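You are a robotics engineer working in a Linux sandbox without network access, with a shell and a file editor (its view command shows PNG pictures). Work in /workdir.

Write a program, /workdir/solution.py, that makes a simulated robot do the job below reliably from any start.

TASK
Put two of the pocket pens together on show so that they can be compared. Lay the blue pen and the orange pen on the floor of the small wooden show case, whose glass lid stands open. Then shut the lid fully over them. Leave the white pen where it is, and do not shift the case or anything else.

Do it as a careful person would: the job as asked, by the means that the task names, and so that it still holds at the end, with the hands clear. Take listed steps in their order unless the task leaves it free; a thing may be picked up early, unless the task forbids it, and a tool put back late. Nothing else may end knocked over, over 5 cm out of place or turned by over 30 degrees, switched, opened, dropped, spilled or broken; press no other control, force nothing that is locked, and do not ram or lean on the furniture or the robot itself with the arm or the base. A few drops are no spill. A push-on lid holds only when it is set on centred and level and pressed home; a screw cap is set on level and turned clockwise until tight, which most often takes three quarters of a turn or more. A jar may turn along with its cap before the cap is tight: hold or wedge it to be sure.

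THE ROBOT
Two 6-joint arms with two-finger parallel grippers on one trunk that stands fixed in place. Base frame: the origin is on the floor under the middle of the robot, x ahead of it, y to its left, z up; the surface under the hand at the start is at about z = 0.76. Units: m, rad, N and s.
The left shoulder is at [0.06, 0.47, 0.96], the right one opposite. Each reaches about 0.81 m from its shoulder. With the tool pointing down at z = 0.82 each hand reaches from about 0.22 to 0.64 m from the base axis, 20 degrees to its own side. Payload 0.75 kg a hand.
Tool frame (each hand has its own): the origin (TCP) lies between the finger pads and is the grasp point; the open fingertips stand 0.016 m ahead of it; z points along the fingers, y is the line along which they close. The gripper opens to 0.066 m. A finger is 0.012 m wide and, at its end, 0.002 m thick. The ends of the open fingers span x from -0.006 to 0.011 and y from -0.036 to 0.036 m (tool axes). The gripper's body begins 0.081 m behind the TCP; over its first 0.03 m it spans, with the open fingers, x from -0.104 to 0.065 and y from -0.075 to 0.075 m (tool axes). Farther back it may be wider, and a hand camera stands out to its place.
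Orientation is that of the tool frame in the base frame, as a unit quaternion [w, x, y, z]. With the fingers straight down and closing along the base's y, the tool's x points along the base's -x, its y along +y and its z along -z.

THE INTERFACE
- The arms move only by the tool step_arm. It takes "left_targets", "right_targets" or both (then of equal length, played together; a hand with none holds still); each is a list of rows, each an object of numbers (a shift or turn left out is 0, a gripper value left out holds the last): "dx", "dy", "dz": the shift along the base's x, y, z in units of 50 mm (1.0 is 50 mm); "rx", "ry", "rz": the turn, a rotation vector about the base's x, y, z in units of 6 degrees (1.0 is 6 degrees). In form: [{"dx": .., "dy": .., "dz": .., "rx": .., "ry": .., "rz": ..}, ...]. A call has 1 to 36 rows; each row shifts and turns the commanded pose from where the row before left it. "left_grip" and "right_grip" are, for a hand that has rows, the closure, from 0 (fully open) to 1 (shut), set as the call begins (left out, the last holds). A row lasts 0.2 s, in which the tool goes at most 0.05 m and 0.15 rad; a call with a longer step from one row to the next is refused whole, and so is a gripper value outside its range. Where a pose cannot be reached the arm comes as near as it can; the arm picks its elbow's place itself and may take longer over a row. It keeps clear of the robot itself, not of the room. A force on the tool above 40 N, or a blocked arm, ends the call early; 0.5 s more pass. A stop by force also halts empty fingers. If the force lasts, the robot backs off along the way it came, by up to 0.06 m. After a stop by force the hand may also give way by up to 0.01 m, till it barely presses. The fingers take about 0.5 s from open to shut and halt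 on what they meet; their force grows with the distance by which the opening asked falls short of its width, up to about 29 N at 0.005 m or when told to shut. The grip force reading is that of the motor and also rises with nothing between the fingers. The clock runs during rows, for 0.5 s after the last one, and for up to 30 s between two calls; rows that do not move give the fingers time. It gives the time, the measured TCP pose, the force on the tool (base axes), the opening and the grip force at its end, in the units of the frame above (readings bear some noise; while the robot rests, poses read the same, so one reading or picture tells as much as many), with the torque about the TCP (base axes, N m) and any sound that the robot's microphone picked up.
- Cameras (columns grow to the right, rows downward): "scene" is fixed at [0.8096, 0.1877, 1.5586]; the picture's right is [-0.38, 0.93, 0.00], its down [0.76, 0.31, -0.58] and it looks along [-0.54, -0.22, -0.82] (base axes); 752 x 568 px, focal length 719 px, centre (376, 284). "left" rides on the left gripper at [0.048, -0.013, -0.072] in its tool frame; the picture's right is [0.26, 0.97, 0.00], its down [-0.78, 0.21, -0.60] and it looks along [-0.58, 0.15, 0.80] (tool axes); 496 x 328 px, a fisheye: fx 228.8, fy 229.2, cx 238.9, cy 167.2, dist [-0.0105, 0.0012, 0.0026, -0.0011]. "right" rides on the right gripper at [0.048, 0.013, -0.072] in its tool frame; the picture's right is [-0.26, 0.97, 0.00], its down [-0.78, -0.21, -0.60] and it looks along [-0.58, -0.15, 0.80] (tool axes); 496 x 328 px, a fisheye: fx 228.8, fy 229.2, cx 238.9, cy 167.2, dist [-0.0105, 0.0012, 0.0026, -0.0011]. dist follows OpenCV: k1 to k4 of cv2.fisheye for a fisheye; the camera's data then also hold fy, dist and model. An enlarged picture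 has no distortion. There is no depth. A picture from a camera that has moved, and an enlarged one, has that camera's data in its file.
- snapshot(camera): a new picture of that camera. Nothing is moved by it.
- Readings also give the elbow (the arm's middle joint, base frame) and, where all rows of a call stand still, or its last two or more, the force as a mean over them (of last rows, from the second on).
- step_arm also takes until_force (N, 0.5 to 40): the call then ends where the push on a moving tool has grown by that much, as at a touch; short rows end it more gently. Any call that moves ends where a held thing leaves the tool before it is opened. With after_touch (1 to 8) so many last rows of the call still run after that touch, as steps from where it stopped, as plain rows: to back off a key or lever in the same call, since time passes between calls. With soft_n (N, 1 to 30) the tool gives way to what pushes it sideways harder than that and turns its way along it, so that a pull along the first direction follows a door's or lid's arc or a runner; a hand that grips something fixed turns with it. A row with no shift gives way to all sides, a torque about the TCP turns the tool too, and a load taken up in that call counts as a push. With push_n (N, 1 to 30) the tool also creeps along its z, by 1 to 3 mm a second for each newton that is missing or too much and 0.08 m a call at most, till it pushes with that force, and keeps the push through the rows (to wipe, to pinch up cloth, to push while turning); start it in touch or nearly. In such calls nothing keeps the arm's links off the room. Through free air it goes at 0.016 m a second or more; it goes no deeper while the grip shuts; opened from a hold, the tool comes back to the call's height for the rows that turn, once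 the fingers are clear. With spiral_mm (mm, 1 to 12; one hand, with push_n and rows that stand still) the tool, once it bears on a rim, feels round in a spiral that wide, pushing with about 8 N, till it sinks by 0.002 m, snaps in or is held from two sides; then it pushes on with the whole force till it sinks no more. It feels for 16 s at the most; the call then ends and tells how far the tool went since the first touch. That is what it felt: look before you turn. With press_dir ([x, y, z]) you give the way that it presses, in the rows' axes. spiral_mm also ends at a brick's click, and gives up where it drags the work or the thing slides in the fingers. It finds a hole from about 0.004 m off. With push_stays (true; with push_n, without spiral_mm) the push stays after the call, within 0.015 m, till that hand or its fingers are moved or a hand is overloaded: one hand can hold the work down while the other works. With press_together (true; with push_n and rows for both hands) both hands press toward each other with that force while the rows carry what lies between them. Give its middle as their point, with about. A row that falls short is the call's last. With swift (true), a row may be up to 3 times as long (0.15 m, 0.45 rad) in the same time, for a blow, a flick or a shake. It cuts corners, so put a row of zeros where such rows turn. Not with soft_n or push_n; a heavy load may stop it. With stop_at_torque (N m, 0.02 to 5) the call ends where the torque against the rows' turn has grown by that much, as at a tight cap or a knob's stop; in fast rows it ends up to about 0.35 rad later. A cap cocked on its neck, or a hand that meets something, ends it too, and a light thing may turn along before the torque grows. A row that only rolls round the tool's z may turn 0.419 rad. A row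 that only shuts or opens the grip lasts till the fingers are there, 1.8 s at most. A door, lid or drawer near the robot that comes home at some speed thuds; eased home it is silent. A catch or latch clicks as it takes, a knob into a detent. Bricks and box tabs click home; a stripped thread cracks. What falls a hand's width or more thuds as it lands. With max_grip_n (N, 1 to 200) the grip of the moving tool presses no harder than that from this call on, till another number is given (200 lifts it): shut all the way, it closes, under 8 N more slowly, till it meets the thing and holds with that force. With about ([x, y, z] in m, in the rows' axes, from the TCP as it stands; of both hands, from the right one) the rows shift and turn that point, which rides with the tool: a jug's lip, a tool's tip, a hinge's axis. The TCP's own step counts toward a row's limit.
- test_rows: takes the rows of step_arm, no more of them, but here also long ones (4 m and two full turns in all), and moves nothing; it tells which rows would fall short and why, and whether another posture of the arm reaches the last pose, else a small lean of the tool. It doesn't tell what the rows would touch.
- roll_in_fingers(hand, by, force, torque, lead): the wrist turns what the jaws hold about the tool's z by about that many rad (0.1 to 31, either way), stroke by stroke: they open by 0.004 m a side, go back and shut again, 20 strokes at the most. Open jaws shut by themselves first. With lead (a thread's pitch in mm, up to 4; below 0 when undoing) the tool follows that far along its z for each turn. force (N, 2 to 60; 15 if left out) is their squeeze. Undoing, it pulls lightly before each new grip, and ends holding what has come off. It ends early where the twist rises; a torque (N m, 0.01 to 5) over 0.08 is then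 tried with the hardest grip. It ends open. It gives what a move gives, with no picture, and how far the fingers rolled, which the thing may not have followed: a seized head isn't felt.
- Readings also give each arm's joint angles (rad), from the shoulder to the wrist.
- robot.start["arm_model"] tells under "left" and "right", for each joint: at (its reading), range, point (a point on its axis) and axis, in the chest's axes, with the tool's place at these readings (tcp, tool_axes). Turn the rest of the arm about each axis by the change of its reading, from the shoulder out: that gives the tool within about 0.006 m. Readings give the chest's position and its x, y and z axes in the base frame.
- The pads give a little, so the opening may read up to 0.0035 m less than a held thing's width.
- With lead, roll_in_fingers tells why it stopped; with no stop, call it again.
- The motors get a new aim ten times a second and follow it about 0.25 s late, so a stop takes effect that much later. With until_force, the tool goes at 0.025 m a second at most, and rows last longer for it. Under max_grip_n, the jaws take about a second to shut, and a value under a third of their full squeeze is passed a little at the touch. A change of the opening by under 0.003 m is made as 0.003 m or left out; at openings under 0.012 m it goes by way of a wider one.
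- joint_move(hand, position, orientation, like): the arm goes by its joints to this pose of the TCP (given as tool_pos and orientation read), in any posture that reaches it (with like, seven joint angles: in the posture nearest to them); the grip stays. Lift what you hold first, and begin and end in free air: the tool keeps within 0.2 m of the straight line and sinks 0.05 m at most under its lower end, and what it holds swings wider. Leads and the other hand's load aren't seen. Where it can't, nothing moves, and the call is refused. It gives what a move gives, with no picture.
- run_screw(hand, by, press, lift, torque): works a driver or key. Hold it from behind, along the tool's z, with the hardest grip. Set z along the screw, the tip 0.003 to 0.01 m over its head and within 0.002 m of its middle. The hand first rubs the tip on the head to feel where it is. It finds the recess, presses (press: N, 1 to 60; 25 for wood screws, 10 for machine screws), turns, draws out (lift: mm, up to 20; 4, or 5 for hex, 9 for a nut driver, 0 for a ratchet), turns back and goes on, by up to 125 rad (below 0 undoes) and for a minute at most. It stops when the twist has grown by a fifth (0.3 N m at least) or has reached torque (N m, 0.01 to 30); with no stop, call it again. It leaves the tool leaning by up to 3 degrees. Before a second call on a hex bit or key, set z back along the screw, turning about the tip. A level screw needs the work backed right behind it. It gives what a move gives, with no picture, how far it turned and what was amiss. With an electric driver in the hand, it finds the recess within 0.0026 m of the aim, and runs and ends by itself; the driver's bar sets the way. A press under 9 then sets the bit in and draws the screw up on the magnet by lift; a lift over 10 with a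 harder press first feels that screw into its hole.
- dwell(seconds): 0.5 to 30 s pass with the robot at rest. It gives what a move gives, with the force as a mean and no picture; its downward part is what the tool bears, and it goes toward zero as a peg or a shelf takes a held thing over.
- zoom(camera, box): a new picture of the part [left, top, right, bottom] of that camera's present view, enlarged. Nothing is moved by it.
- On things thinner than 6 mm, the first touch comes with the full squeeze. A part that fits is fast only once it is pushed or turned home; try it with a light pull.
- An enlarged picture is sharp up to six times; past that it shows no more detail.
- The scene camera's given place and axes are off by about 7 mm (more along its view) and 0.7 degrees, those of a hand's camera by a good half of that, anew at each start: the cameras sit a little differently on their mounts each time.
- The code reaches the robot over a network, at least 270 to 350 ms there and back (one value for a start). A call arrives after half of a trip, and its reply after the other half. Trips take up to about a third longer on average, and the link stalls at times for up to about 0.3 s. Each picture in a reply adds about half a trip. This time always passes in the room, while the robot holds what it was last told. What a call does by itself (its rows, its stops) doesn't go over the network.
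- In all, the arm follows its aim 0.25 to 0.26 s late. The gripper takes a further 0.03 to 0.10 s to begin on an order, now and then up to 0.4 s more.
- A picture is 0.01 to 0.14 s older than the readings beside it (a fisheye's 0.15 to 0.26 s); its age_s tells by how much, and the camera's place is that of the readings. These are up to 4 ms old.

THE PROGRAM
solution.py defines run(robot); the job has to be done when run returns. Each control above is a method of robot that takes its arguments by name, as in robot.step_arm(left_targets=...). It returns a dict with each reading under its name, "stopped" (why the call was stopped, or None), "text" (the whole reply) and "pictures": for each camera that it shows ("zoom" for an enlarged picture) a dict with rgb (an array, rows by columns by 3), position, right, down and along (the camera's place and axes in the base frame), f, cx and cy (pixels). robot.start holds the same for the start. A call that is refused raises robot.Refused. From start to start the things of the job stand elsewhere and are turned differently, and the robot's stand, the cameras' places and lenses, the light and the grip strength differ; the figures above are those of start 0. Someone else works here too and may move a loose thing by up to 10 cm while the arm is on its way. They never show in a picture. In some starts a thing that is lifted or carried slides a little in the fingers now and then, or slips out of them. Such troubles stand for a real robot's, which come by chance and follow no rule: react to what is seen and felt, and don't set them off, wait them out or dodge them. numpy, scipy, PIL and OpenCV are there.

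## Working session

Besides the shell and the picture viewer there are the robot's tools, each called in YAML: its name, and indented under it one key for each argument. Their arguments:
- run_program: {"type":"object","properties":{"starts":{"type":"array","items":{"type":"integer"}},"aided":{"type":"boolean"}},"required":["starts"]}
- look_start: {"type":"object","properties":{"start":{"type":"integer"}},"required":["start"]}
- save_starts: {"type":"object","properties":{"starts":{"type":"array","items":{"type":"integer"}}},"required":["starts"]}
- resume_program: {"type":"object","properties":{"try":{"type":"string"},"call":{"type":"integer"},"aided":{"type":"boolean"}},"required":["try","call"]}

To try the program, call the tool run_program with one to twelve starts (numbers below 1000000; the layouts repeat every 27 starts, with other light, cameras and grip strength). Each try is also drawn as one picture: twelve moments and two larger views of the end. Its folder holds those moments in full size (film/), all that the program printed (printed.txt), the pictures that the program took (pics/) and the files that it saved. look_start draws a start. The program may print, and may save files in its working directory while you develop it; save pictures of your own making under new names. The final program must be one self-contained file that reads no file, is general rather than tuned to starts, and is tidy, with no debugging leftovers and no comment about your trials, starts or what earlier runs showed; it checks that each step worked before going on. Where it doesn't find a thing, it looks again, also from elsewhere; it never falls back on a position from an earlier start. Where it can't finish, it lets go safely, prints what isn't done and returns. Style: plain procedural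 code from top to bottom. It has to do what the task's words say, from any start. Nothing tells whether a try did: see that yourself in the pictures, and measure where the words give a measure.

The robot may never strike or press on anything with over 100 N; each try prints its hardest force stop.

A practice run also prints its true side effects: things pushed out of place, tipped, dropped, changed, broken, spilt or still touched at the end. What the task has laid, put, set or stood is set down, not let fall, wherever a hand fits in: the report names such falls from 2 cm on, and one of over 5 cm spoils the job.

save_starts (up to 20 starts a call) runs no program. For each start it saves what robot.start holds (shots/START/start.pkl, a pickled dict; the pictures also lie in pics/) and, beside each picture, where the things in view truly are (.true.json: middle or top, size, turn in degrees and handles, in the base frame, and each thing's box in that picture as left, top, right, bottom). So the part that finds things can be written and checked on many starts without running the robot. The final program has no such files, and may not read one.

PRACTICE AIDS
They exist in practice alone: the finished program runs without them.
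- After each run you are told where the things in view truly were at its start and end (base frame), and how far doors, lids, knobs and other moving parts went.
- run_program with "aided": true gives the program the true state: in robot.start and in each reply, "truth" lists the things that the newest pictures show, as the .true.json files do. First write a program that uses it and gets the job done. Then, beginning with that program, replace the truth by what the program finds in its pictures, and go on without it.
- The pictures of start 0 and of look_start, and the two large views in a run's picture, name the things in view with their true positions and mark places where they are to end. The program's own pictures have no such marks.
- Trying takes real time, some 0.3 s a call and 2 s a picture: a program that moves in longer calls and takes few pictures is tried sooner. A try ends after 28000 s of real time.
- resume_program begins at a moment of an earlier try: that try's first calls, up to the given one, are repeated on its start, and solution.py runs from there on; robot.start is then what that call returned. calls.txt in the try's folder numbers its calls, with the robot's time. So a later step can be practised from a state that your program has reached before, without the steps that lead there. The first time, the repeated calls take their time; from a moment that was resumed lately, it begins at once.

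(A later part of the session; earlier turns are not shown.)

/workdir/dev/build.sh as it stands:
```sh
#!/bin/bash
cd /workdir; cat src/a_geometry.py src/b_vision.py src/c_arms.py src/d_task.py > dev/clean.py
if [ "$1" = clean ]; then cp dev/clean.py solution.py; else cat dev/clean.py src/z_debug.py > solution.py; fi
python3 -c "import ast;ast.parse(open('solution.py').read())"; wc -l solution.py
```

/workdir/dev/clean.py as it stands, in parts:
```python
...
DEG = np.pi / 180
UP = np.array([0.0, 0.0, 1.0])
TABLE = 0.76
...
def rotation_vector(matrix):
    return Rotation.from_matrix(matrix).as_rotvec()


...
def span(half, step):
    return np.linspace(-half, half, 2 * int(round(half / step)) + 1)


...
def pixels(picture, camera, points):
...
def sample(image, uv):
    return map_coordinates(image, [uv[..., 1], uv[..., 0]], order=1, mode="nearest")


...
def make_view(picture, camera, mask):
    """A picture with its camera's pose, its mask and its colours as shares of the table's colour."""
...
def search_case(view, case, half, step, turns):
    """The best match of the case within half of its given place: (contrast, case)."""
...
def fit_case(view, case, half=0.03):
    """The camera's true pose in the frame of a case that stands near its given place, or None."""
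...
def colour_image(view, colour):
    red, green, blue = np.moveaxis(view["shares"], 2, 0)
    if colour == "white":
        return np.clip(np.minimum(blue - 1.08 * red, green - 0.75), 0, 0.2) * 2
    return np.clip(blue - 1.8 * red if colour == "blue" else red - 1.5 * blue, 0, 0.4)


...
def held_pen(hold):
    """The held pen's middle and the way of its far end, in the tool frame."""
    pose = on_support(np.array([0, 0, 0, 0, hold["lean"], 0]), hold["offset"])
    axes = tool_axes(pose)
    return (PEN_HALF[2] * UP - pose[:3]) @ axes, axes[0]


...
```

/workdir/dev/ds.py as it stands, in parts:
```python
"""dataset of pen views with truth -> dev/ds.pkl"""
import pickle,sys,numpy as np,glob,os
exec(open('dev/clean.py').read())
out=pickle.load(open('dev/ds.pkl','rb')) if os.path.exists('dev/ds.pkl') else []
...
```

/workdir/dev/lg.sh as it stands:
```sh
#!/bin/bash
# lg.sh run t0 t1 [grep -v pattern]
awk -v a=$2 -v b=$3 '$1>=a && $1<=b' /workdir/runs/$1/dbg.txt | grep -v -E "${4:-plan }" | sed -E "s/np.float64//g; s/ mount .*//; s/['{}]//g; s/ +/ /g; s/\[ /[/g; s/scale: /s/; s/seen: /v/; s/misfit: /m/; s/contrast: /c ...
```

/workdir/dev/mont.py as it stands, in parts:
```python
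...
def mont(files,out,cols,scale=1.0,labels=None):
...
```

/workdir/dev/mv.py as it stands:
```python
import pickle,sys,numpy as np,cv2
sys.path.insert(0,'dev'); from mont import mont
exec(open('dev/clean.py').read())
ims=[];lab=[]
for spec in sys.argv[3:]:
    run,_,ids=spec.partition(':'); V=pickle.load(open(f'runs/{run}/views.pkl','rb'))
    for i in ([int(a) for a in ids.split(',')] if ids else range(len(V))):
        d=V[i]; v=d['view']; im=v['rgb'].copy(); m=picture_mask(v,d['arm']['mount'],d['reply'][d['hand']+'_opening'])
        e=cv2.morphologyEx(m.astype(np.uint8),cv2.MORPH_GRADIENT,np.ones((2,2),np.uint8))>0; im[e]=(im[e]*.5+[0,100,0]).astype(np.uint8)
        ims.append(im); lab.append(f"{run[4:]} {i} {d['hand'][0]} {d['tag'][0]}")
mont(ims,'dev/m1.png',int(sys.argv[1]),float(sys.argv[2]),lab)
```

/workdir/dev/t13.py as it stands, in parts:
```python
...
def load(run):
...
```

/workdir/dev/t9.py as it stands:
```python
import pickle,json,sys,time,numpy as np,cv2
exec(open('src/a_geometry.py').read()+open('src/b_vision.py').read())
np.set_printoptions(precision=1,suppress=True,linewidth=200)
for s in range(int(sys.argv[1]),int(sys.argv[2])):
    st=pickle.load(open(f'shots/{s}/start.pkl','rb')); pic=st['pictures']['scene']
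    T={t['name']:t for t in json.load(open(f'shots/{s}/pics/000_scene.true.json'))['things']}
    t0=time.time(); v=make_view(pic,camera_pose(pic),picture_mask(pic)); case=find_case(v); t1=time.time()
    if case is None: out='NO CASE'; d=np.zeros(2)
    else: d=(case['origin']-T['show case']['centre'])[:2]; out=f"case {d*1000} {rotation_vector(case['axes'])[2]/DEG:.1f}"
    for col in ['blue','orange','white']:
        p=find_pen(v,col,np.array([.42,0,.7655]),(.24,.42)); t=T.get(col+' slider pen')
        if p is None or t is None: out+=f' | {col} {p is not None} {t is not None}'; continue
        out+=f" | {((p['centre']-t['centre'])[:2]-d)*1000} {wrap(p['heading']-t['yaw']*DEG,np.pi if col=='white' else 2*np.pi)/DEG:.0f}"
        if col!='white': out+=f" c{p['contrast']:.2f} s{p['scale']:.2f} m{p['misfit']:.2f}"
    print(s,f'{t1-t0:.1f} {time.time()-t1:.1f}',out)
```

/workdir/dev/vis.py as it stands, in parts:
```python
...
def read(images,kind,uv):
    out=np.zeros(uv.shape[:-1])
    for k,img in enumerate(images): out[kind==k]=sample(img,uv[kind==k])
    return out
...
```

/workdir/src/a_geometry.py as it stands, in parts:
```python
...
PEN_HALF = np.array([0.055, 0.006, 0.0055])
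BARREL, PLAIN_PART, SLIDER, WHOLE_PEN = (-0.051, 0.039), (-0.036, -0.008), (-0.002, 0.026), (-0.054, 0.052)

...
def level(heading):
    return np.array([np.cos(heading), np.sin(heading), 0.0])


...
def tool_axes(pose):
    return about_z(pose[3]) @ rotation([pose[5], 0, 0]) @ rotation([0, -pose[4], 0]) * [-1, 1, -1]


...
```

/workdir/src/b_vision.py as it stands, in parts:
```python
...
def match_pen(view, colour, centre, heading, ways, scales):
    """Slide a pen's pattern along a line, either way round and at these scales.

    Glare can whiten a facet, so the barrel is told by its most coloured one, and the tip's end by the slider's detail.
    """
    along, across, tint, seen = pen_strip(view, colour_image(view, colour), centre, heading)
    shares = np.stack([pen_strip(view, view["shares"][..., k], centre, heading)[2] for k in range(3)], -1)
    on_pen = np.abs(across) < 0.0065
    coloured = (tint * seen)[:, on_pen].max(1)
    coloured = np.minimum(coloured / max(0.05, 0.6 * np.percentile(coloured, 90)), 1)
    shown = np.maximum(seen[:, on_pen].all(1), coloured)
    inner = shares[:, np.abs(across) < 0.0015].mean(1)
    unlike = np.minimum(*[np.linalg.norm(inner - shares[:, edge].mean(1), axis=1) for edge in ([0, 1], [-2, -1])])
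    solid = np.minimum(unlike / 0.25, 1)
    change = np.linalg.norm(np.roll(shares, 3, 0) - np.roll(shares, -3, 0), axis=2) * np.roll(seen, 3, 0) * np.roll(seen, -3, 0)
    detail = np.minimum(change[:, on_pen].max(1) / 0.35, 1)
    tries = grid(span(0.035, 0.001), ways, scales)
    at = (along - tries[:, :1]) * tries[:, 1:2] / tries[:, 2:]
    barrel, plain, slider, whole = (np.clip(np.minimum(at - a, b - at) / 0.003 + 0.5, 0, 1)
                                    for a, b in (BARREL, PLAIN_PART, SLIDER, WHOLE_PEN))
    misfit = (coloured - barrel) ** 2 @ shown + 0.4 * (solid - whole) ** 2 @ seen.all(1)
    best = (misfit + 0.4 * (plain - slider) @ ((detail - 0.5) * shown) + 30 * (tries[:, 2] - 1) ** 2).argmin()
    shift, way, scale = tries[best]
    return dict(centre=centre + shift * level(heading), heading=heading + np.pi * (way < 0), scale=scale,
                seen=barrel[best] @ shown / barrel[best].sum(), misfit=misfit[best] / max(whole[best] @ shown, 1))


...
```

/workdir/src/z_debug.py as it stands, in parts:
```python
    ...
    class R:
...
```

```bash
cd /workdir && python3 - <<'EOF'
import sys; sys.path.insert(0,'dev'); from ed import *
sub('g','(-0.051, 0.039)','(-0.052, 0.040)')
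EOF
dev/build.sh; python3 dev/t16.py | sed 's/np.float[0-9]*//g' | grep -v "^ "; dev/lg.sh 008_start19 70 150 "view|white|plan|move|find blue|calibrate" | cut -c1-150; python3 dev/mv.py 4 0.75 008_start19:16,17,18 010_start24:40
```

```text
1088 solution.py
look_ blue 35 flips 0 along far [-1.7, -1.3, 0.4, 5.5, 5.9] near [-7.1, -3.7, 0.6, 2.6, 3.9] 
look_ orange 95 flips 0 along far [-11.5, -7.6, 0.3, 2.8, 6.4] near [-3.9, -1.7, 0.5, 3.4, 3.7] 
check blue 48 flips 0 along far [-6.9, -5.7, -2.6, 0.5, 3.4] near [-7.9, -1.4, 1.6, 4.7, 6.9] 
check orange 53 flips 0 along far [-15.1, -7.5, -0.5, 4.7, 8.0] near [-1.8, -0.8, 1.1, 2.4, 3.0] 
case blue 62 flips 0 along far [-0.5, -0.0, 1.0, 1.5, 1.5] near [-2.0, -1.5, -0.5, 0.5, 1.0] 
case orange 18 flips 0 along far [-0.5, -0.1, 1.0, 1.5, 1.5] near [-2.5, -2.1, -1.5, -1.0, 1.0] 
none []
false 6 [((0.06), (0.43)), ((0.06), (0.45)), ((0.07), (0.17)), ((0.07), (0.23)), ((0.07), (0.28))]
2 008_19:16och(-15,0,s1.00,m0.06) 010_22:24och(-15,2,s1.00,m0.28)
 81.4 find orange [73.4 19.5 11.1] 92 s1.34, v1.0, m0.42, c0.07 true [75. -138. 5. -9. 0.]
 89.6 find orange [75.9 -140.7 5.5] 351 s0.98, v1.0, m0.12, c0.16 true [75. -138. 5. -9. 0.]
 92.8 find orange [61. -142.9 5.5] 172 s1.0, v1.0, m0.13, c0.15 true [75. -138. 5. -9. 0.]
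 96.0 find orange [75.4 -140. 5.5] 351 s0.96, v1.0, m0.14, c0.15 true [75. -138. 5. -9. 0.]
 99.3 find orange [60.6 -142.5 5.5] 172 s0.98, v1.0, m0.14, c0.14 true [75. -138. 5. -9. 0.]
 105.1 find orange [75.8 -142. 5.5] 351 s1.0, v1.0, m0.1, c0.16 true [75. -138. 5. -9. 0.]
 107.1 find orange [76.1 -141.5 5.5] 351 s1.0, v1.0, m0.04, c0.19 true [75. -138. 5. -9. 0.]
 114.4 touch 4.4
 115.8 grip 0.0094 33.1
 115.8 picked lean: (0.5245), offset: (0.0095), tip: (1.0)
 119.0 hold lean: 0.5245, offset: -0.0044, tip: 1.0 est [61.8 -139.4 50.6] true [77. -137. 44. -8. 3.]
 129.6 hold lean: 0.5245, offset: 0.0046, tip: 1.0 est [17.6 5.8 43.2] true [19. 14. 36. 90. 48.]
 134.0 hold lean: 0.5245, offset: 0.0046, tip: 1.0 est [19.5 -3.5 46.2] true [21. 5. 39. 89. 48.]
 145.9 touch 4.6
 145.9 hold lean: 0.5245, offset: 0.0056, tip: 1.0 est [19.4 -0.1 18.6] true [20. 8. 12. 90. 52.]
```

View /workdir/dev/m1.png

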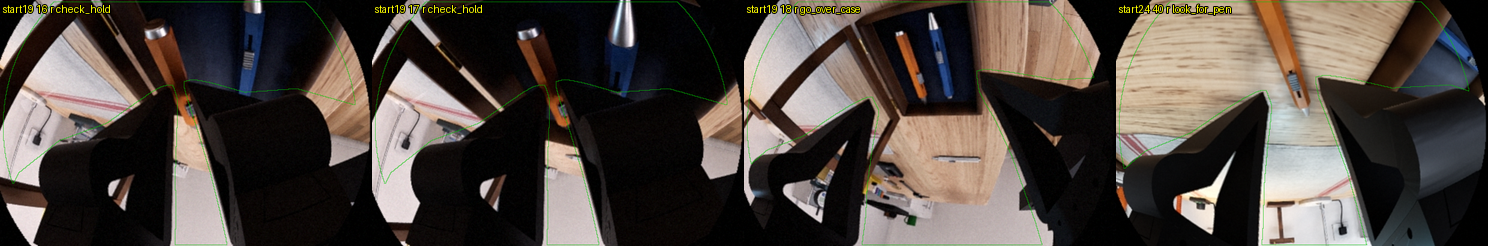

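```bash
cd /workdir && python3 - <<'EOF'
import sys; sys.path.insert(0,'dev'); from ed import *
rep('v','    misfit = (coloured - barrel)','    shift, way, scale','''    weight = 1 / ((centre + np.outer(along, level(heading)) - view["camera"][1]) ** 2).sum(1)
    weight /= weight[len(along) // 2]
    misfit = (coloured - barrel) ** 2 @ (weight * shown) + 0.4 * (solid - whole) ** 2 @ (weight * seen.all(1))
    best = (misfit + 0.4 * (plain - slider) @ ((detail - 0.5) * shown) + 30 * (tries[:, 2] - 1) ** 2).argmin()
''')
sub('v','max(whole[best] @ shown, 1)','max(whole[best] @ (weight * shown), 1)')
EOF
dev/build.sh; python3 dev/t16.py | sed 's/np.float[0-9]*//g'
```

```text
1090 solution.py
look_ blue 35 flips 0 along far [-1.7, -0.8, 0.8, 4.8, 5.9] near [-5.3, -3.1, 0.7, 2.7, 3.9] 
    scale [0.94, 0.98, 1.02, 1.06, 1.16] misfit [0.01, 0.02, 0.06, 0.14, 0.17] contrast [0.22, 0.23, 0.25, 0.26, 0.27]
look_ orange 95 flips 0 along far [-11.5, -6.4, 0.3, 2.8, 6.4] near [-3.9, -1.7, 0.9, 3.4, 3.7] 
    scale [0.9, 0.96, 0.98, 1.05, 1.12] misfit [0.0, 0.02, 0.08, 0.12, 0.22] contrast [0.07, 0.11, 0.22, 0.27, 0.32]
check blue 48 flips 0 along far [-16.9, -6.9, -3.1, 0.5, 3.4] near [-6.9, -0.2, 1.8, 6.7, 26.7] 
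    scale [1.0, 1.0, 1.0, 1.0, 1.0] misfit [0.01, 0.04, 0.08, 0.23, 0.29] contrast [0.0, 0.0, 0.0, 0.0, 0.0]
check orange 53 flips 0 along far [-16.1, -7.2, -0.6, 4.4, 8.0] near [-1.5, 0.1, 1.4, 3.0, 3.4] 
    scale [1.0, 1.0, 1.0, 1.0, 1.0] misfit [0.02, 0.04, 0.07, 0.44, 0.66] contrast [0.0, 0.0, 0.0, 0.0, 0.0]
case blue 62 flips 0 along far [-0.4, -0.0, 1.0, 1.5, 2.0] near [-2.0, -1.5, -0.5, 0.5, 1.0] 
    scale [1.0, 1.02, 1.02, 1.04, 1.08] misfit [0.01, 0.02, 0.03, 0.05, 0.14] contrast [0.13, 0.15, 0.17, 0.23, 0.25]
case orange 18 flips 0 along far [-0.5, -0.1, 1.0, 1.5, 1.5] near [-2.5, -2.1, -1.5, -0.2, 1.0] 
    scale [0.98, 0.98, 1.0, 1.02, 1.04] misfit [0.03, 0.04, 0.04, 0.08, 0.11] contrast [0.2, 0.23, 0.28, 0.31, 0.32]
none []
false 6 [((0.06), (0.32)), ((0.06), (0.36)), ((0.07), (0.17)), ((0.07), (0.17)), ((0.07), (0.23))]
4 010_22:1blo(-5,-1,s1.16,m0.05) 008_3:4bch(-17,1,s1.00,m0.09) 008_7:4bch(27,0,s1.00,m0.24) 010_22:24och(-16,2,s1.00,m0.64)
```

```bash
cd /workdir && cat > dev/t17.py <<'EOF'
import pickle,sys,numpy as np,cv2
sys.path.insert(0,'dev'); from mont import mont
exec(open('dev/clean.py').read())
D=pickle.load(open('dev/ds.pkl','rb')); ims=[];lab=[]
for spec in sys.argv[1:]:
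    r,i=spec.split(':'); r=r.replace('_','_start')
    o=[o for o in D if o['run']==r and o['i']==int(i) and o['tag']=='check'][0]; v=make_view(o['view'],o['view']['camera'],o['view']['mask'])
    place,axes=o['tool']; middle,far=held_pen(o['hold']); centre,far=place+axes@middle,axes@far; h=np.arctan2(far[1],far[0])
    al,ac=span(.085,.0004),span(.02,.0004)
    places=centre+0.004*UP+al[None,:,None]*level(h)+ac[:,None,None]*level(h+np.pi/2)
    uv=pixels(v,v['camera'],places)
    s=np.stack([sample(v['rgb'][...,k].astype(float),uv) for k in range(3)],-1)
    t=sample(colour_image(v,o['col']),uv)*600; m=sample(v['mask'],uv)*255
    im=np.zeros((328,496,3)); im[:101,:len(al)]=s; im[105:206,:len(al)]=t[...,None]; im[210:311,:len(al)]=m[...,None]
    ims+=[v['rgb'],im.astype(np.uint8)]; lab+=[spec,'']
mont(ims,'dev/m1.png',4,0.75,lab)
EOF
python3 dev/t17.py 008_3:4 008_7:4 010_22:10 010_24:64
```

```text
(no output)
```

View /workdir/dev/m1.png

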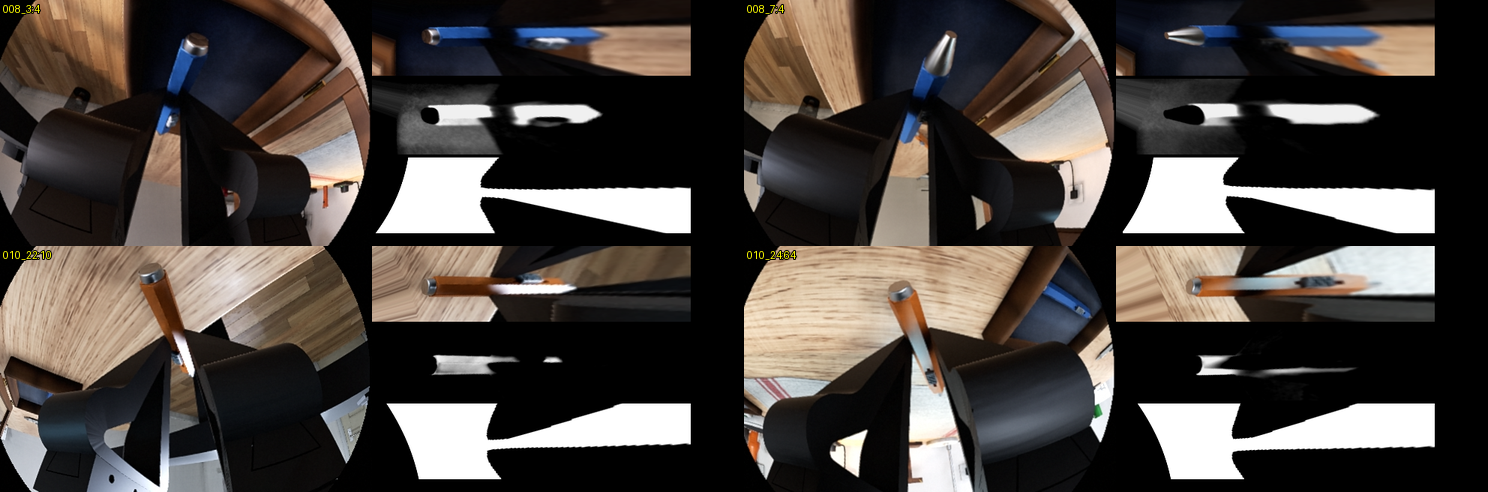

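```bash
cd /workdir && python3 - <<'EOF'
import sys; sys.path.insert(0,'dev'); from ed import *
sub('v','''    coloured = (tint * seen)[:, on_pen].max(1)
''','''    coloured = np.maximum((tint * seen)[:, on_pen].max(1) - (tint * seen)[:, [0, -1]].max(1), 0)
''')
EOF
dev/build.sh; python3 dev/t16.py | sed 's/np.float[0-9]*//g'; python3 dev/t9.py 0 40 | tail -5
```

```text
1090 solution.py
look_ blue 35 flips 0 along far [-1.7, -0.8, 0.8, 4.8, 5.9] near [-5.3, -3.1, 0.7, 2.7, 3.9] 
    scale [0.94, 0.98, 1.02, 1.06, 1.16] misfit [0.01, 0.02, 0.06, 0.14, 0.17] contrast [0.22, 0.23, 0.25, 0.26, 0.27]
look_ orange 95 flips 0 along far [-11.5, -6.4, 0.3, 2.8, 6.4] near [-3.9, -1.7, 0.9, 3.4, 3.7] 
    scale [0.9, 0.96, 0.98, 1.05, 1.12] misfit [0.0, 0.02, 0.08, 0.12, 0.22] contrast [0.07, 0.11, 0.22, 0.27, 0.32]
check blue 48 flips 0 along far [-3.9, -3.9, -2.1, 0.5, 3.4] near [-6.9, -1.2, 1.8, 4.7, 5.4] 
    scale [1.0, 1.0, 1.0, 1.0, 1.0] misfit [0.01, 0.03, 0.06, 0.11, 0.17] contrast [0.0, 0.0, 0.0, 0.0, 0.0]
check orange 53 flips 0 along far [-16.1, -7.1, -0.5, 4.4, 9.0] near [-1.5, 0.1, 1.4, 3.0, 3.4] 
    scale [1.0, 1.0, 1.0, 1.0, 1.0] misfit [0.02, 0.03, 0.07, 0.42, 0.65] contrast [0.0, 0.0, 0.0, 0.0, 0.0]
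case blue 62 flips 0 along far [-1.0, -0.0, 0.8, 1.5, 1.6] near [-2.0, -2.0, -1.0, -0.0, 0.0] 
    scale [0.98, 1.0, 1.0, 1.02, 1.04] misfit [0.01, 0.01, 0.02, 0.03, 0.04] contrast [0.13, 0.15, 0.17, 0.23, 0.25]
case orange 18 flips 0 along far [-0.5, -0.1, 1.0, 1.5, 1.5] near [-2.5, -2.1, -1.5, -0.2, 1.0] 
    scale [0.98, 0.98, 1.0, 1.02, 1.02] misfit [0.01, 0.02, 0.03, 0.05, 0.07] contrast [0.2, 0.23, 0.28, 0.31, 0.32]
none []
false 6 [((0.06), (0.18)), ((0.06), (0.19)), ((0.07), (0.08)), ((0.07), (0.09)), ((0.07), (0.15))]
2 010_22:1blo(-5,-1,s1.16,m0.05) 010_22:24och(-16,2,s1.00,m0.64)
35 0.5 3.6 case [-16.3   9.3] -0.1 | [0.9 0.7] -1 c0.23 s0.98 m0.05 | [ 3.9 -6.7] -0 c0.11 s0.98 m0.10 | [ 166.3 -471.3] 84
36 0.7 3.7 case [-4.   0.2] 0.4 | [-0.6 -1.9] 0 c0.29 s0.98 m0.12 | [-2.   5.1] 0 c0.18 s0.96 m0.13 | [274.  -58.2] -36
37 0.7 3.8 case [-1.5  9.1] 0.4 | [ 2.4 -0.8] 0 c0.23 s0.98 m0.04 | [-4.1  2.2] 0 c0.27 s1.00 m0.08 | [-2.5 -1.1] 0
38 0.4 3.8 case [-10.4 -12.7] 0.1 | [8.2 0.6] 0 c0.31 s0.98 m0.08 | [ 5.7 -2.9] -1 c0.29 s1.00 m0.04 | [-3.6  2.7] 0
39 0.5 3.7 case [-0.7 -6.6] 0.0 | [ 0.3 -1.9] 1 c0.30 s0.98 m0.12 | [5.  2.5] 2 c0.26 s0.98 m0.06 | [-8.3 -3.4] 0
```

```bash
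cd /workdir && python3 dev/t9.py 0 40 > dev/o9.txt; python3 - <<'EOF'
import re,numpy as np
A=[]
for l in open('/workdir/dev/o9.txt'):
    for k,p in enumerate(l.split('|')[1:3]):
        m=re.match(r'\s*\[(.*?)\] (\S+) c(\S+) s(\S+) m(\S+)',p)
        if not m: print('miss',l); continue
        e=[float(x) for x in m.group(1).split()]; a=[np.hypot(*e),*map(float,m.groups()[1:])]; A.append(a)
        if abs(a[1])>6 or a[0]>12 or a[4]>0.2 or a[2]<0.12: print(l.split()[0],k,p)
print(np.round(np.percentile(np.abs(A),[0,50,90,100],axis=0),2))
EOF
```

```text
2 1  [1.6 0.9] -0 c0.16 s0.92 m0.23 
20 0  [-12.3  -5.6] -3 c0.21 s0.76 m0.09 
35 1  [ 3.9 -6.7] -0 c0.11 s0.98 m0.10 
[[ 0.28  0.    0.11  0.76  0.03]
 [ 3.18  0.    0.25  0.98  0.08]
 [ 6.74  1.    0.29  1.    0.12]
 [13.51  3.    0.31  1.02  0.23]]
```

```bash
cd /workdir && cat > dev/mvd.py <<'EOF'
import pickle,sys,numpy as np,glob
for run in sorted(sum([glob.glob('runs/'+a+'*') for a in sys.argv[1:]],[])):
    V=pickle.load(open(run+'/views.pkl','rb')); s=int(run.split('start')[1]); last={}; out=[]
    import json
    last={t['name']:np.array(t['centre']) for t in json.load(open(f'shots/{s%27}/pics/000_scene.true.json'))['things'] if 'centre' in t}
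    for i,d in enumerate(V):
        for n,t in d['truth'].items():
            c=np.array(t['centre'])
            if n in last and 'thumb' not in n and 'lid' not in n and np.linalg.norm(c-last[n])>0.008 and d['tag'][0]!='check_hold' and not(i and V[i-1]['tag'][0]=='check_hold'): out.append(f"{n}@v{i} {np.round((c-last[n])*1000)}")
            last[n]=c
    if out: print(run,out)
EOF
python3 dev/mvd.py 007 008 009 010
```

```text
Traceback (most recent call last):
  File "/workdir/dev/mvd.py", line 8, in <module>
    c=np.array(t['centre'])
               ~^^^^^^^^^^
KeyError: 'centre'
```

```bash
cd /workdir && sed -i "s/^            c=np.array(t\['centre'\])/            if 'centre' not in t: continue\n&/" dev/mvd.py && python3 dev/mvd.py 007 008 009 010 | cut -c1-250
```

```text
(no output)
```

```bash
cd /workdir && cat > dev/t18.py <<'EOF'
import pickle,sys,numpy as np,time
exec(open('dev/clean.py').read())
np.set_printoptions(precision=1,suppress=True,linewidth=200)
from multiprocessing import Pool
D=[o for o in pickle.load(open('dev/ds.pkl','rb')) if o['tag']=='check' and np.abs((o['true']-o['case']['origin'])[:2]).max()<.04 and o['true'][2]>TABLE+.03]
def f(o):
    v=make_view(o['view'],o['view']['camera'],o['view']['mask']); case=o['case']; t0=time.time()
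    c,best=search_case(v,case,(0.006,0.006),0.002,[0])
    rng=np.random.default_rng(0); W=[]
    for k in range(12):
        a=rng.uniform(0,6.3); r=rng.uniform(.025,.1); W.append(search_case(v,dict(case,origin=case['origin']+r*level(a)),(0.006,0.006),0.002,[0])[0])
    cam=fit_case(v,case,0.009); e=None
    if cam is not None:
        place,axes=o['tool']; c0=v['camera']; R=case['axes']@cam[0]@c0[0].T; p=case['origin']+case['axes']@cam[1]+R@(place-c0[1]); e=np.r_[(p-place)*1000,rotation_vector(R)/DEG]
    return f"{o['run'][:3]}_{o['run'][9:]}:{o['i']} c{c:.2f} wrong{max(W):.2f} {(best['origin']-case['origin'])[:2]*1000} fit {e}"
print(*Pool(2).map(f,D),sep='\n')
EOF
python3 dev/t18.py | sed -E 's/ +/ /g'
```

```text
007_1:4 c0.22 wrong0.07 [-2. -2.] fit [ 0.4 0.1 -0. -0.3 0.5 -0.1]
007_1:15 c0.21 wrong0.16 [-2. -0.] fit [ 1.6 1.6 -0.5 -0.5 0.2 -1.2]
008_19:4 c0.19 wrong0.10 [-6. 2.] fit [ 5.3 -2.2 3.9 0.7 1.1 1.3]
008_19:15 c0.16 wrong0.12 [0. 0.] fit None
008_19:16 c0.18 wrong0.12 [4. 2.] fit None
008_3:4 c0.17 wrong0.11 [ 6. -2.] fit [-2.1 0.1 -4.8 0.9 0.1 -1.3]
008_3:11 c0.20 wrong0.13 [ 0. -4.] fit None
008_4:4 c0.17 wrong0.09 [-2. 0.] fit [ 0.3 -1.3 -0.6 0.9 -0.5 0.7]
008_4:11 c0.27 wrong0.15 [-0. -4.] fit [-1.3 3.1 0.2 0.8 1. -0.4]
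008_4:12 c0.27 wrong0.17 [-0. -4.] fit [-0.7 3.2 -0.3 0.7 0.8 -0.4]
008_6:4 c0.27 wrong0.15 [0. 0.] fit [-0.4 -1.4 0.6 0.1 0.2 0.5]
008_6:11 c0.21 wrong0.15 [-2. 2.] fit [-1.3 -1.5 -2.3 -0.8 -0.7 0.1]
008_7:4 c0.23 wrong0.12 [-4. -0.] fit [ 4.5 -1.6 2.2 0.2 0.5 0.6]
008_7:12 c0.20 wrong0.17 [ 0. -4.] fit None
008_8:5 c0.22 wrong0.08 [-4. 0.] fit [ 2.2 -0.5 0.5 0.1 0.5 0.6]
008_8:12 c0.18 wrong0.13 [-4. 2.] fit None
009_13:4 c0.22 wrong0.13 [ 4. -0.] fit [-2.4 -3.1 -1.8 1.1 -0. -0.3]
009_13:11 c0.23 wrong0.14 [-2. -2.] fit [ 8.7 4.4 -6.3 0.3 0.5 -2.9]
009_23:4 c0.24 wrong0.16 [0. 0.] fit [ 0.2 -0.2 -2. -0.6 -0.5 0.2]
009_23:11 c0.24 wrong0.15 [0. 0.] fit [-2.2 0.6 -1. 0. -0.3 0.3]
009_7:4 c0.22 wrong0.11 [-4. -0.] fit [ 2.9 -2. 0.6 0.1 -0.4 0.2]
009_7:12 c0.17 wrong0.13 [-2. -2.] fit None
010_0:4 c0.21 wrong0.10 [-2. 4.] fit [ 0.4 -3.3 0.2 -0.1 -0.6 0.4]
010_0:11 c0.19 wrong0.14 [ 4. -6.] fit None
010_0:12 c0.23 wrong0.12 [ 0. -6.] fit [-1.9 7.3 0.1 0.1 0.3 -0.2]
010_11:5 c0.22 wrong0.12 [-2. 2.] fit [ 1.7 -2.4 1.9 0.6 -0.1 0.7]
010_11:12 c0.20 wrong0.14 [-6. -0.] fit None
010_13:4 c0.22 wrong0.13 [ 4. -0.] fit [-2.1 -2.4 -2. 0.9 0.2 -0.5]
010_13:11 c0.23 wrong0.16 [-2. 0.] fit [ 0.4 1. -3.2 1.2 -2.6 -0.3]
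010_22:4 c0.22 wrong0.09 [ 0. -2.] fit [ 1.9 0.4 -2.1 1. -0.3 1.5]
010_22:26 c0.27 wrong0.15 [-4. 2.] fit [ 6. -1. 1.8 -0.3 1.2 -0.5]
010_22:27 c0.25 wrong0.08 [-6. -2.] fit [ 6.6 -0.7 1.8 -0.5 1. -0. ]
010_24:5 c0.24 wrong0.14 [0. 2.] fit [-1. -1.5 2.3 0.8 0.1 0.2]
010_7:4 c0.22 wrong0.11 [-6. 2.] fit [ 4.5 -2.4 2.5 0.3 0.5 0.7]
010_7:12 c0.20 wrong0.16 [-2. -2.] fit None
```

```bash
cd /workdir && cat > dev/t19.py <<'EOF'
import sys,re,glob; sys.path.insert(0,'dev')
from t13 import *
R=[]
for run in sorted(sum([glob.glob('runs/'+a+'*') for a in sys.argv[1:]],[])):
    run=run[5:]; H=load(run)
    for l in open(f'runs/{run}/dbg.txt'):
        m=re.match(r'\s*(\S+)\s+move (\w) \d+ \[(.*?)\] \[(.*?)\] err \[(.*?)\] \[(.*?)\]',l)
        if not m: continue
        t=float(m[1]); D=H['left' if m[2]=='l' else 'right']; k=int(np.argmin([abs(d['t']-t) for d in D]))
        if k==0: continue
        f=lambda s:np.array(s.split(),float); goal=np.r_[f(m[3])/1000,f(m[4])*DEG]; err=np.r_[f(m[5])/1000,f(m[6])*DEG]
        d,b=D[k],D[k-1]
        if np.linalg.norm(d['p']-b['p'])<0.06 or abs(d['q'][4])<0.3: continue
        e=np.r_[err[:3],rotation_vector(tool_axes(goal+err)@tool_axes(goal).T)]
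        R.append((np.linalg.solve(d['J'],e),d['J'][2]-b['J'][2],np.sign(d['dq']),err,run))
O=np.array([r[0] for r in R]); G=np.array([r[1] for r in R]); S=np.array([r[2] for r in R]); print(len(R))
for j in range(6):
    A=np.c_[G[:,j],S[:,j],np.ones(len(R))]; c=np.linalg.lstsq(A,O[:,j],rcond=None)[0]
    print(j,'std',(O[:,j].std()*1000).round(1),'lever,sign,const',(c*1000).round(1),'res',((O[:,j]-A@c).std()*1000).round(1),'lever std',G[:,j].std().round(3))
for run in sorted({r[4] for r in R}):
    i=[k for k,r in enumerate(R) if r[4]==run]; A=np.c_[G[i,1],S[i,1]]; print(run,len(i),(np.linalg.lstsq(A,O[i,1],rcond=None)[0]*1000).round(0),end='; ')
EOF
python3 dev/t19.py 010
```

```text
Traceback (most recent call last):
  File "/workdir/dev/t19.py", line 5, in <module>
    run=run[5:]; H=load(run)
                   ~~~~^^^^^
  File "/workdir/dev/t13.py", line 15, in load
    lead=inverse(model,P-p+mp,A@a.T@ma,q)-q
         ~~~~~~~^^^^^^^^^^^^^^^^^^^^^^^^^
  File "<string>", line 472, in inverse
RuntimeError: a pose is out of reach
```

```bash
cd /workdir; ls; ls dev; wc -l src/*.py; cat dev/build.sh; cat src/a_geometry.py
```

```text
dev
pics
runs
shots
solution.py
src
start0
an1.py
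an2.py
an3.py
an4.py
build.sh
clean.py
cs.py
ds.pkl
ds.py
e1.py
e2.py
ed.py
kin.py
lg.sh
lib0.py
m1.png
m2.png
m3.png
mont.py
mv.py
mvd.py
o9.txt
plot.py
sm.py
summ.py
t1.py
t10.py
t11.py
t12.py
t13.py
t14.py
t15.py
t16.py
t17.py
t18.py
t19.py
t2.py
t3.py
t4.py
t5.py
t6.py
t7.py
t8.py
t9.py
vis.py
  125 src/a_geometry.py
  324 src/b_vision.py
  201 src/c_arms.py
  372 src/d_task.py
   68 src/z_debug.py
 1090 total
#!/bin/bash
cd /workdir; cat src/a_geometry.py src/b_vision.py src/c_arms.py src/d_task.py > dev/clean.py
if [ "$1" = clean ]; then cp dev/clean.py solution.py; else cat dev/clean.py src/z_debug.py > solution.py; fi
python3 -c "import ast;ast.parse(open('solution.py').read())"; wc -l solution.py
"""Lay the blue and the orange pen in the show case, then ease its lid shut.

A pose is [x, y, z, heading, lean, roll]: the tool points down with its camera looking along the
heading, leans back from the heading by lean, and is tipped to the side by roll.
The case's frame has its origin on the table under the case's middle and x toward the hinge.
A box is (centre, axes, half sizes).
"""
import cv2
import numpy as np
from scipy.ndimage import map_coordinates
from scipy.spatial.transform import Rotation

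DEG = np.pi / 180
UP = np.array([0.0, 0.0, 1.0])
TABLE = 0.76

CASE_HALF = np.array([0.056, 0.0732])
FLOOR_HALF = np.array([0.0477, 0.065])
FLOOR_Z, RIM_Z = 0.0056, 0.0235
HINGE = np.array([0.057, 0.0, 0.026])
LID_OPEN, LID_LENGTH, LID_BAR, TAB_END = 100 * DEG, 0.1135, 0.011, 0.128

COLOURS = ("blue", "orange")
PEN_HALF = np.array([0.055, 0.006, 0.0055])
BARREL, PLAIN_PART, SLIDER, WHOLE_PEN = (-0.052, 0.040), (-0.036, -0.008), (-0.002, 0.026), (-0.054, 0.052)

SIDE = {"left": 1, "right": -1}
JOINTS = [0, 1, 3, 4, 5, 6]
JOINT_PLAY = np.array([0.0025, 0.0215, 0.005, 0.001, 0.002, 0.001])
REACH, WRIST = 0.58, 0.2
WIDE, PICK_OPENING, RELEASE_OPENING = 0.066, 0.030, 0.021
GRIP_OFFSET, HOVER_HEIGHT, CARRY_HEIGHT = 0.010, 0.026, 0.038
PAD_X, TIP_Z = 0.0028, 0.0165
# A finger's cross-sections: the distance from its tip, its limits in x, and its inner and outer face.
FINGER = [(0, -0.0046, 0.0046, 0, 0.004), (0.01, -0.0085, 0.007, 0.001, 0.008), (0.02, -0.0123, 0.009, 0.0023, 0.012),
          (0.04, -0.02, 0.0131, 0.0046, 0.02), (0.055, -0.027, 0.02, 0.006, 0.03), (0.07, -0.03, 0.022, 0.007, 0.04),
          (0.09, -0.03, 0.022, 0.007, 0.04)]


# ---------------------------------------------------------------- geometry

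def rotation(vector):
    return cv2.Rodrigues(np.array(vector, float))[0]


def rotation_vector(matrix):
    return Rotation.from_matrix(matrix).as_rotvec()


def about_z(angle):
    return rotation([0, 0, angle])


def level(heading):
    return np.array([np.cos(heading), np.sin(heading), 0.0])


def unit(v):
    return v / np.linalg.norm(v, axis=-1, keepdims=True)


def wrap(angle, period=2 * np.pi):
    return (angle + period / 2) % period - period / 2


def grid(*axes):
    return np.stack(np.meshgrid(*axes, indexing="ij"), -1).reshape(-1, len(axes))


def span(half, step):
    return np.linspace(-half, half, 2 * int(round(half / step)) + 1)


def tool_axes(pose):
    return about_z(pose[3]) @ rotation([pose[5], 0, 0]) @ rotation([0, -pose[4], 0]) * [-1, 1, -1]


def raised(pose, height):
    return pose + [0, 0, height, 0, 0, 0]


def box(low, high, origin=np.zeros(3), axes=np.eye(3)):
    low, high = np.array(low), np.array(high)
    return origin + axes @ (low + high) / 2, axes, (high - low) / 2


def box_distance(points, centre, axes, half):
    beyond = np.abs((points - centre) @ axes) - half
    return np.linalg.norm(np.maximum(beyond, 0), axis=-1) + np.minimum(beyond.max(-1), 0)


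def lid_axes(angle):
    """Along the lid from its hinge, along the hinge, and out of the lid's top."""
    c, s = np.cos(angle), np.sin(angle)
    return np.array([[-c, 0, s], [0, -1, 0], [s, 0, c]]).T


def lid_bars(angle):
    a, b, y, w = 0.0018, LID_LENGTH, CASE_HALF[1], LID_BAR
    bars = [(a, a + w, -y, y), (b - w, b, -y, y), (a, b, -y, w - y), (a, b, y - w, y)]
    return [box([a0, y0, 0.0014], [a1, y1, 0.008], HINGE, lid_axes(angle)) for a0, a1, y0, y1 in bars]


def case_walls():
    (x, y), (X, Y) = FLOOR_HALF, CASE_HALF
    walls = [(-X, -x, -Y, Y), (x, X, -Y, Y), (-X, X, -Y, -y), (-X, X, y, Y)]
    return [box([x0, y0, FLOOR_Z], [x1, y1, RIM_Z]) for x0, x1, y0, y1 in walls]


def finger_sections(opening, side):
    """Points on cross-sections of one finger, from its tip back, in the tool frame."""
    return np.array([grid(PAD_X + np.linspace(x0, x1, 5), side * (opening / 2 + np.linspace(y0, y1, 3)), [TIP_Z - back])
                     for back, x0, x1, y0, y1 in FINGER])


def hand_points(opening):
    """Points on the fingers, their rail, both camera housings and the wrist, in the tool frame."""
    parts = [finger_sections(opening, side).reshape(-1, 3) for side in (-1, 1)]
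    parts.append(grid(span(0.027, 0.018), span(0.075, 0.015), [-0.077, -0.106]))
    parts.append(grid(np.linspace(-0.104, -0.04, 5), span(0.022, 0.015), [-0.088, -0.115, -0.14]))
    parts.append(grid([0.04, 0.064], span(0.025, 0.015), [-0.072, -0.1]))
    parts.append(grid(span(0.035, 0.035), span(0.035, 0.035), [-0.13, -0.16, -0.19, -0.22]))
    return np.vstack(parts)
```

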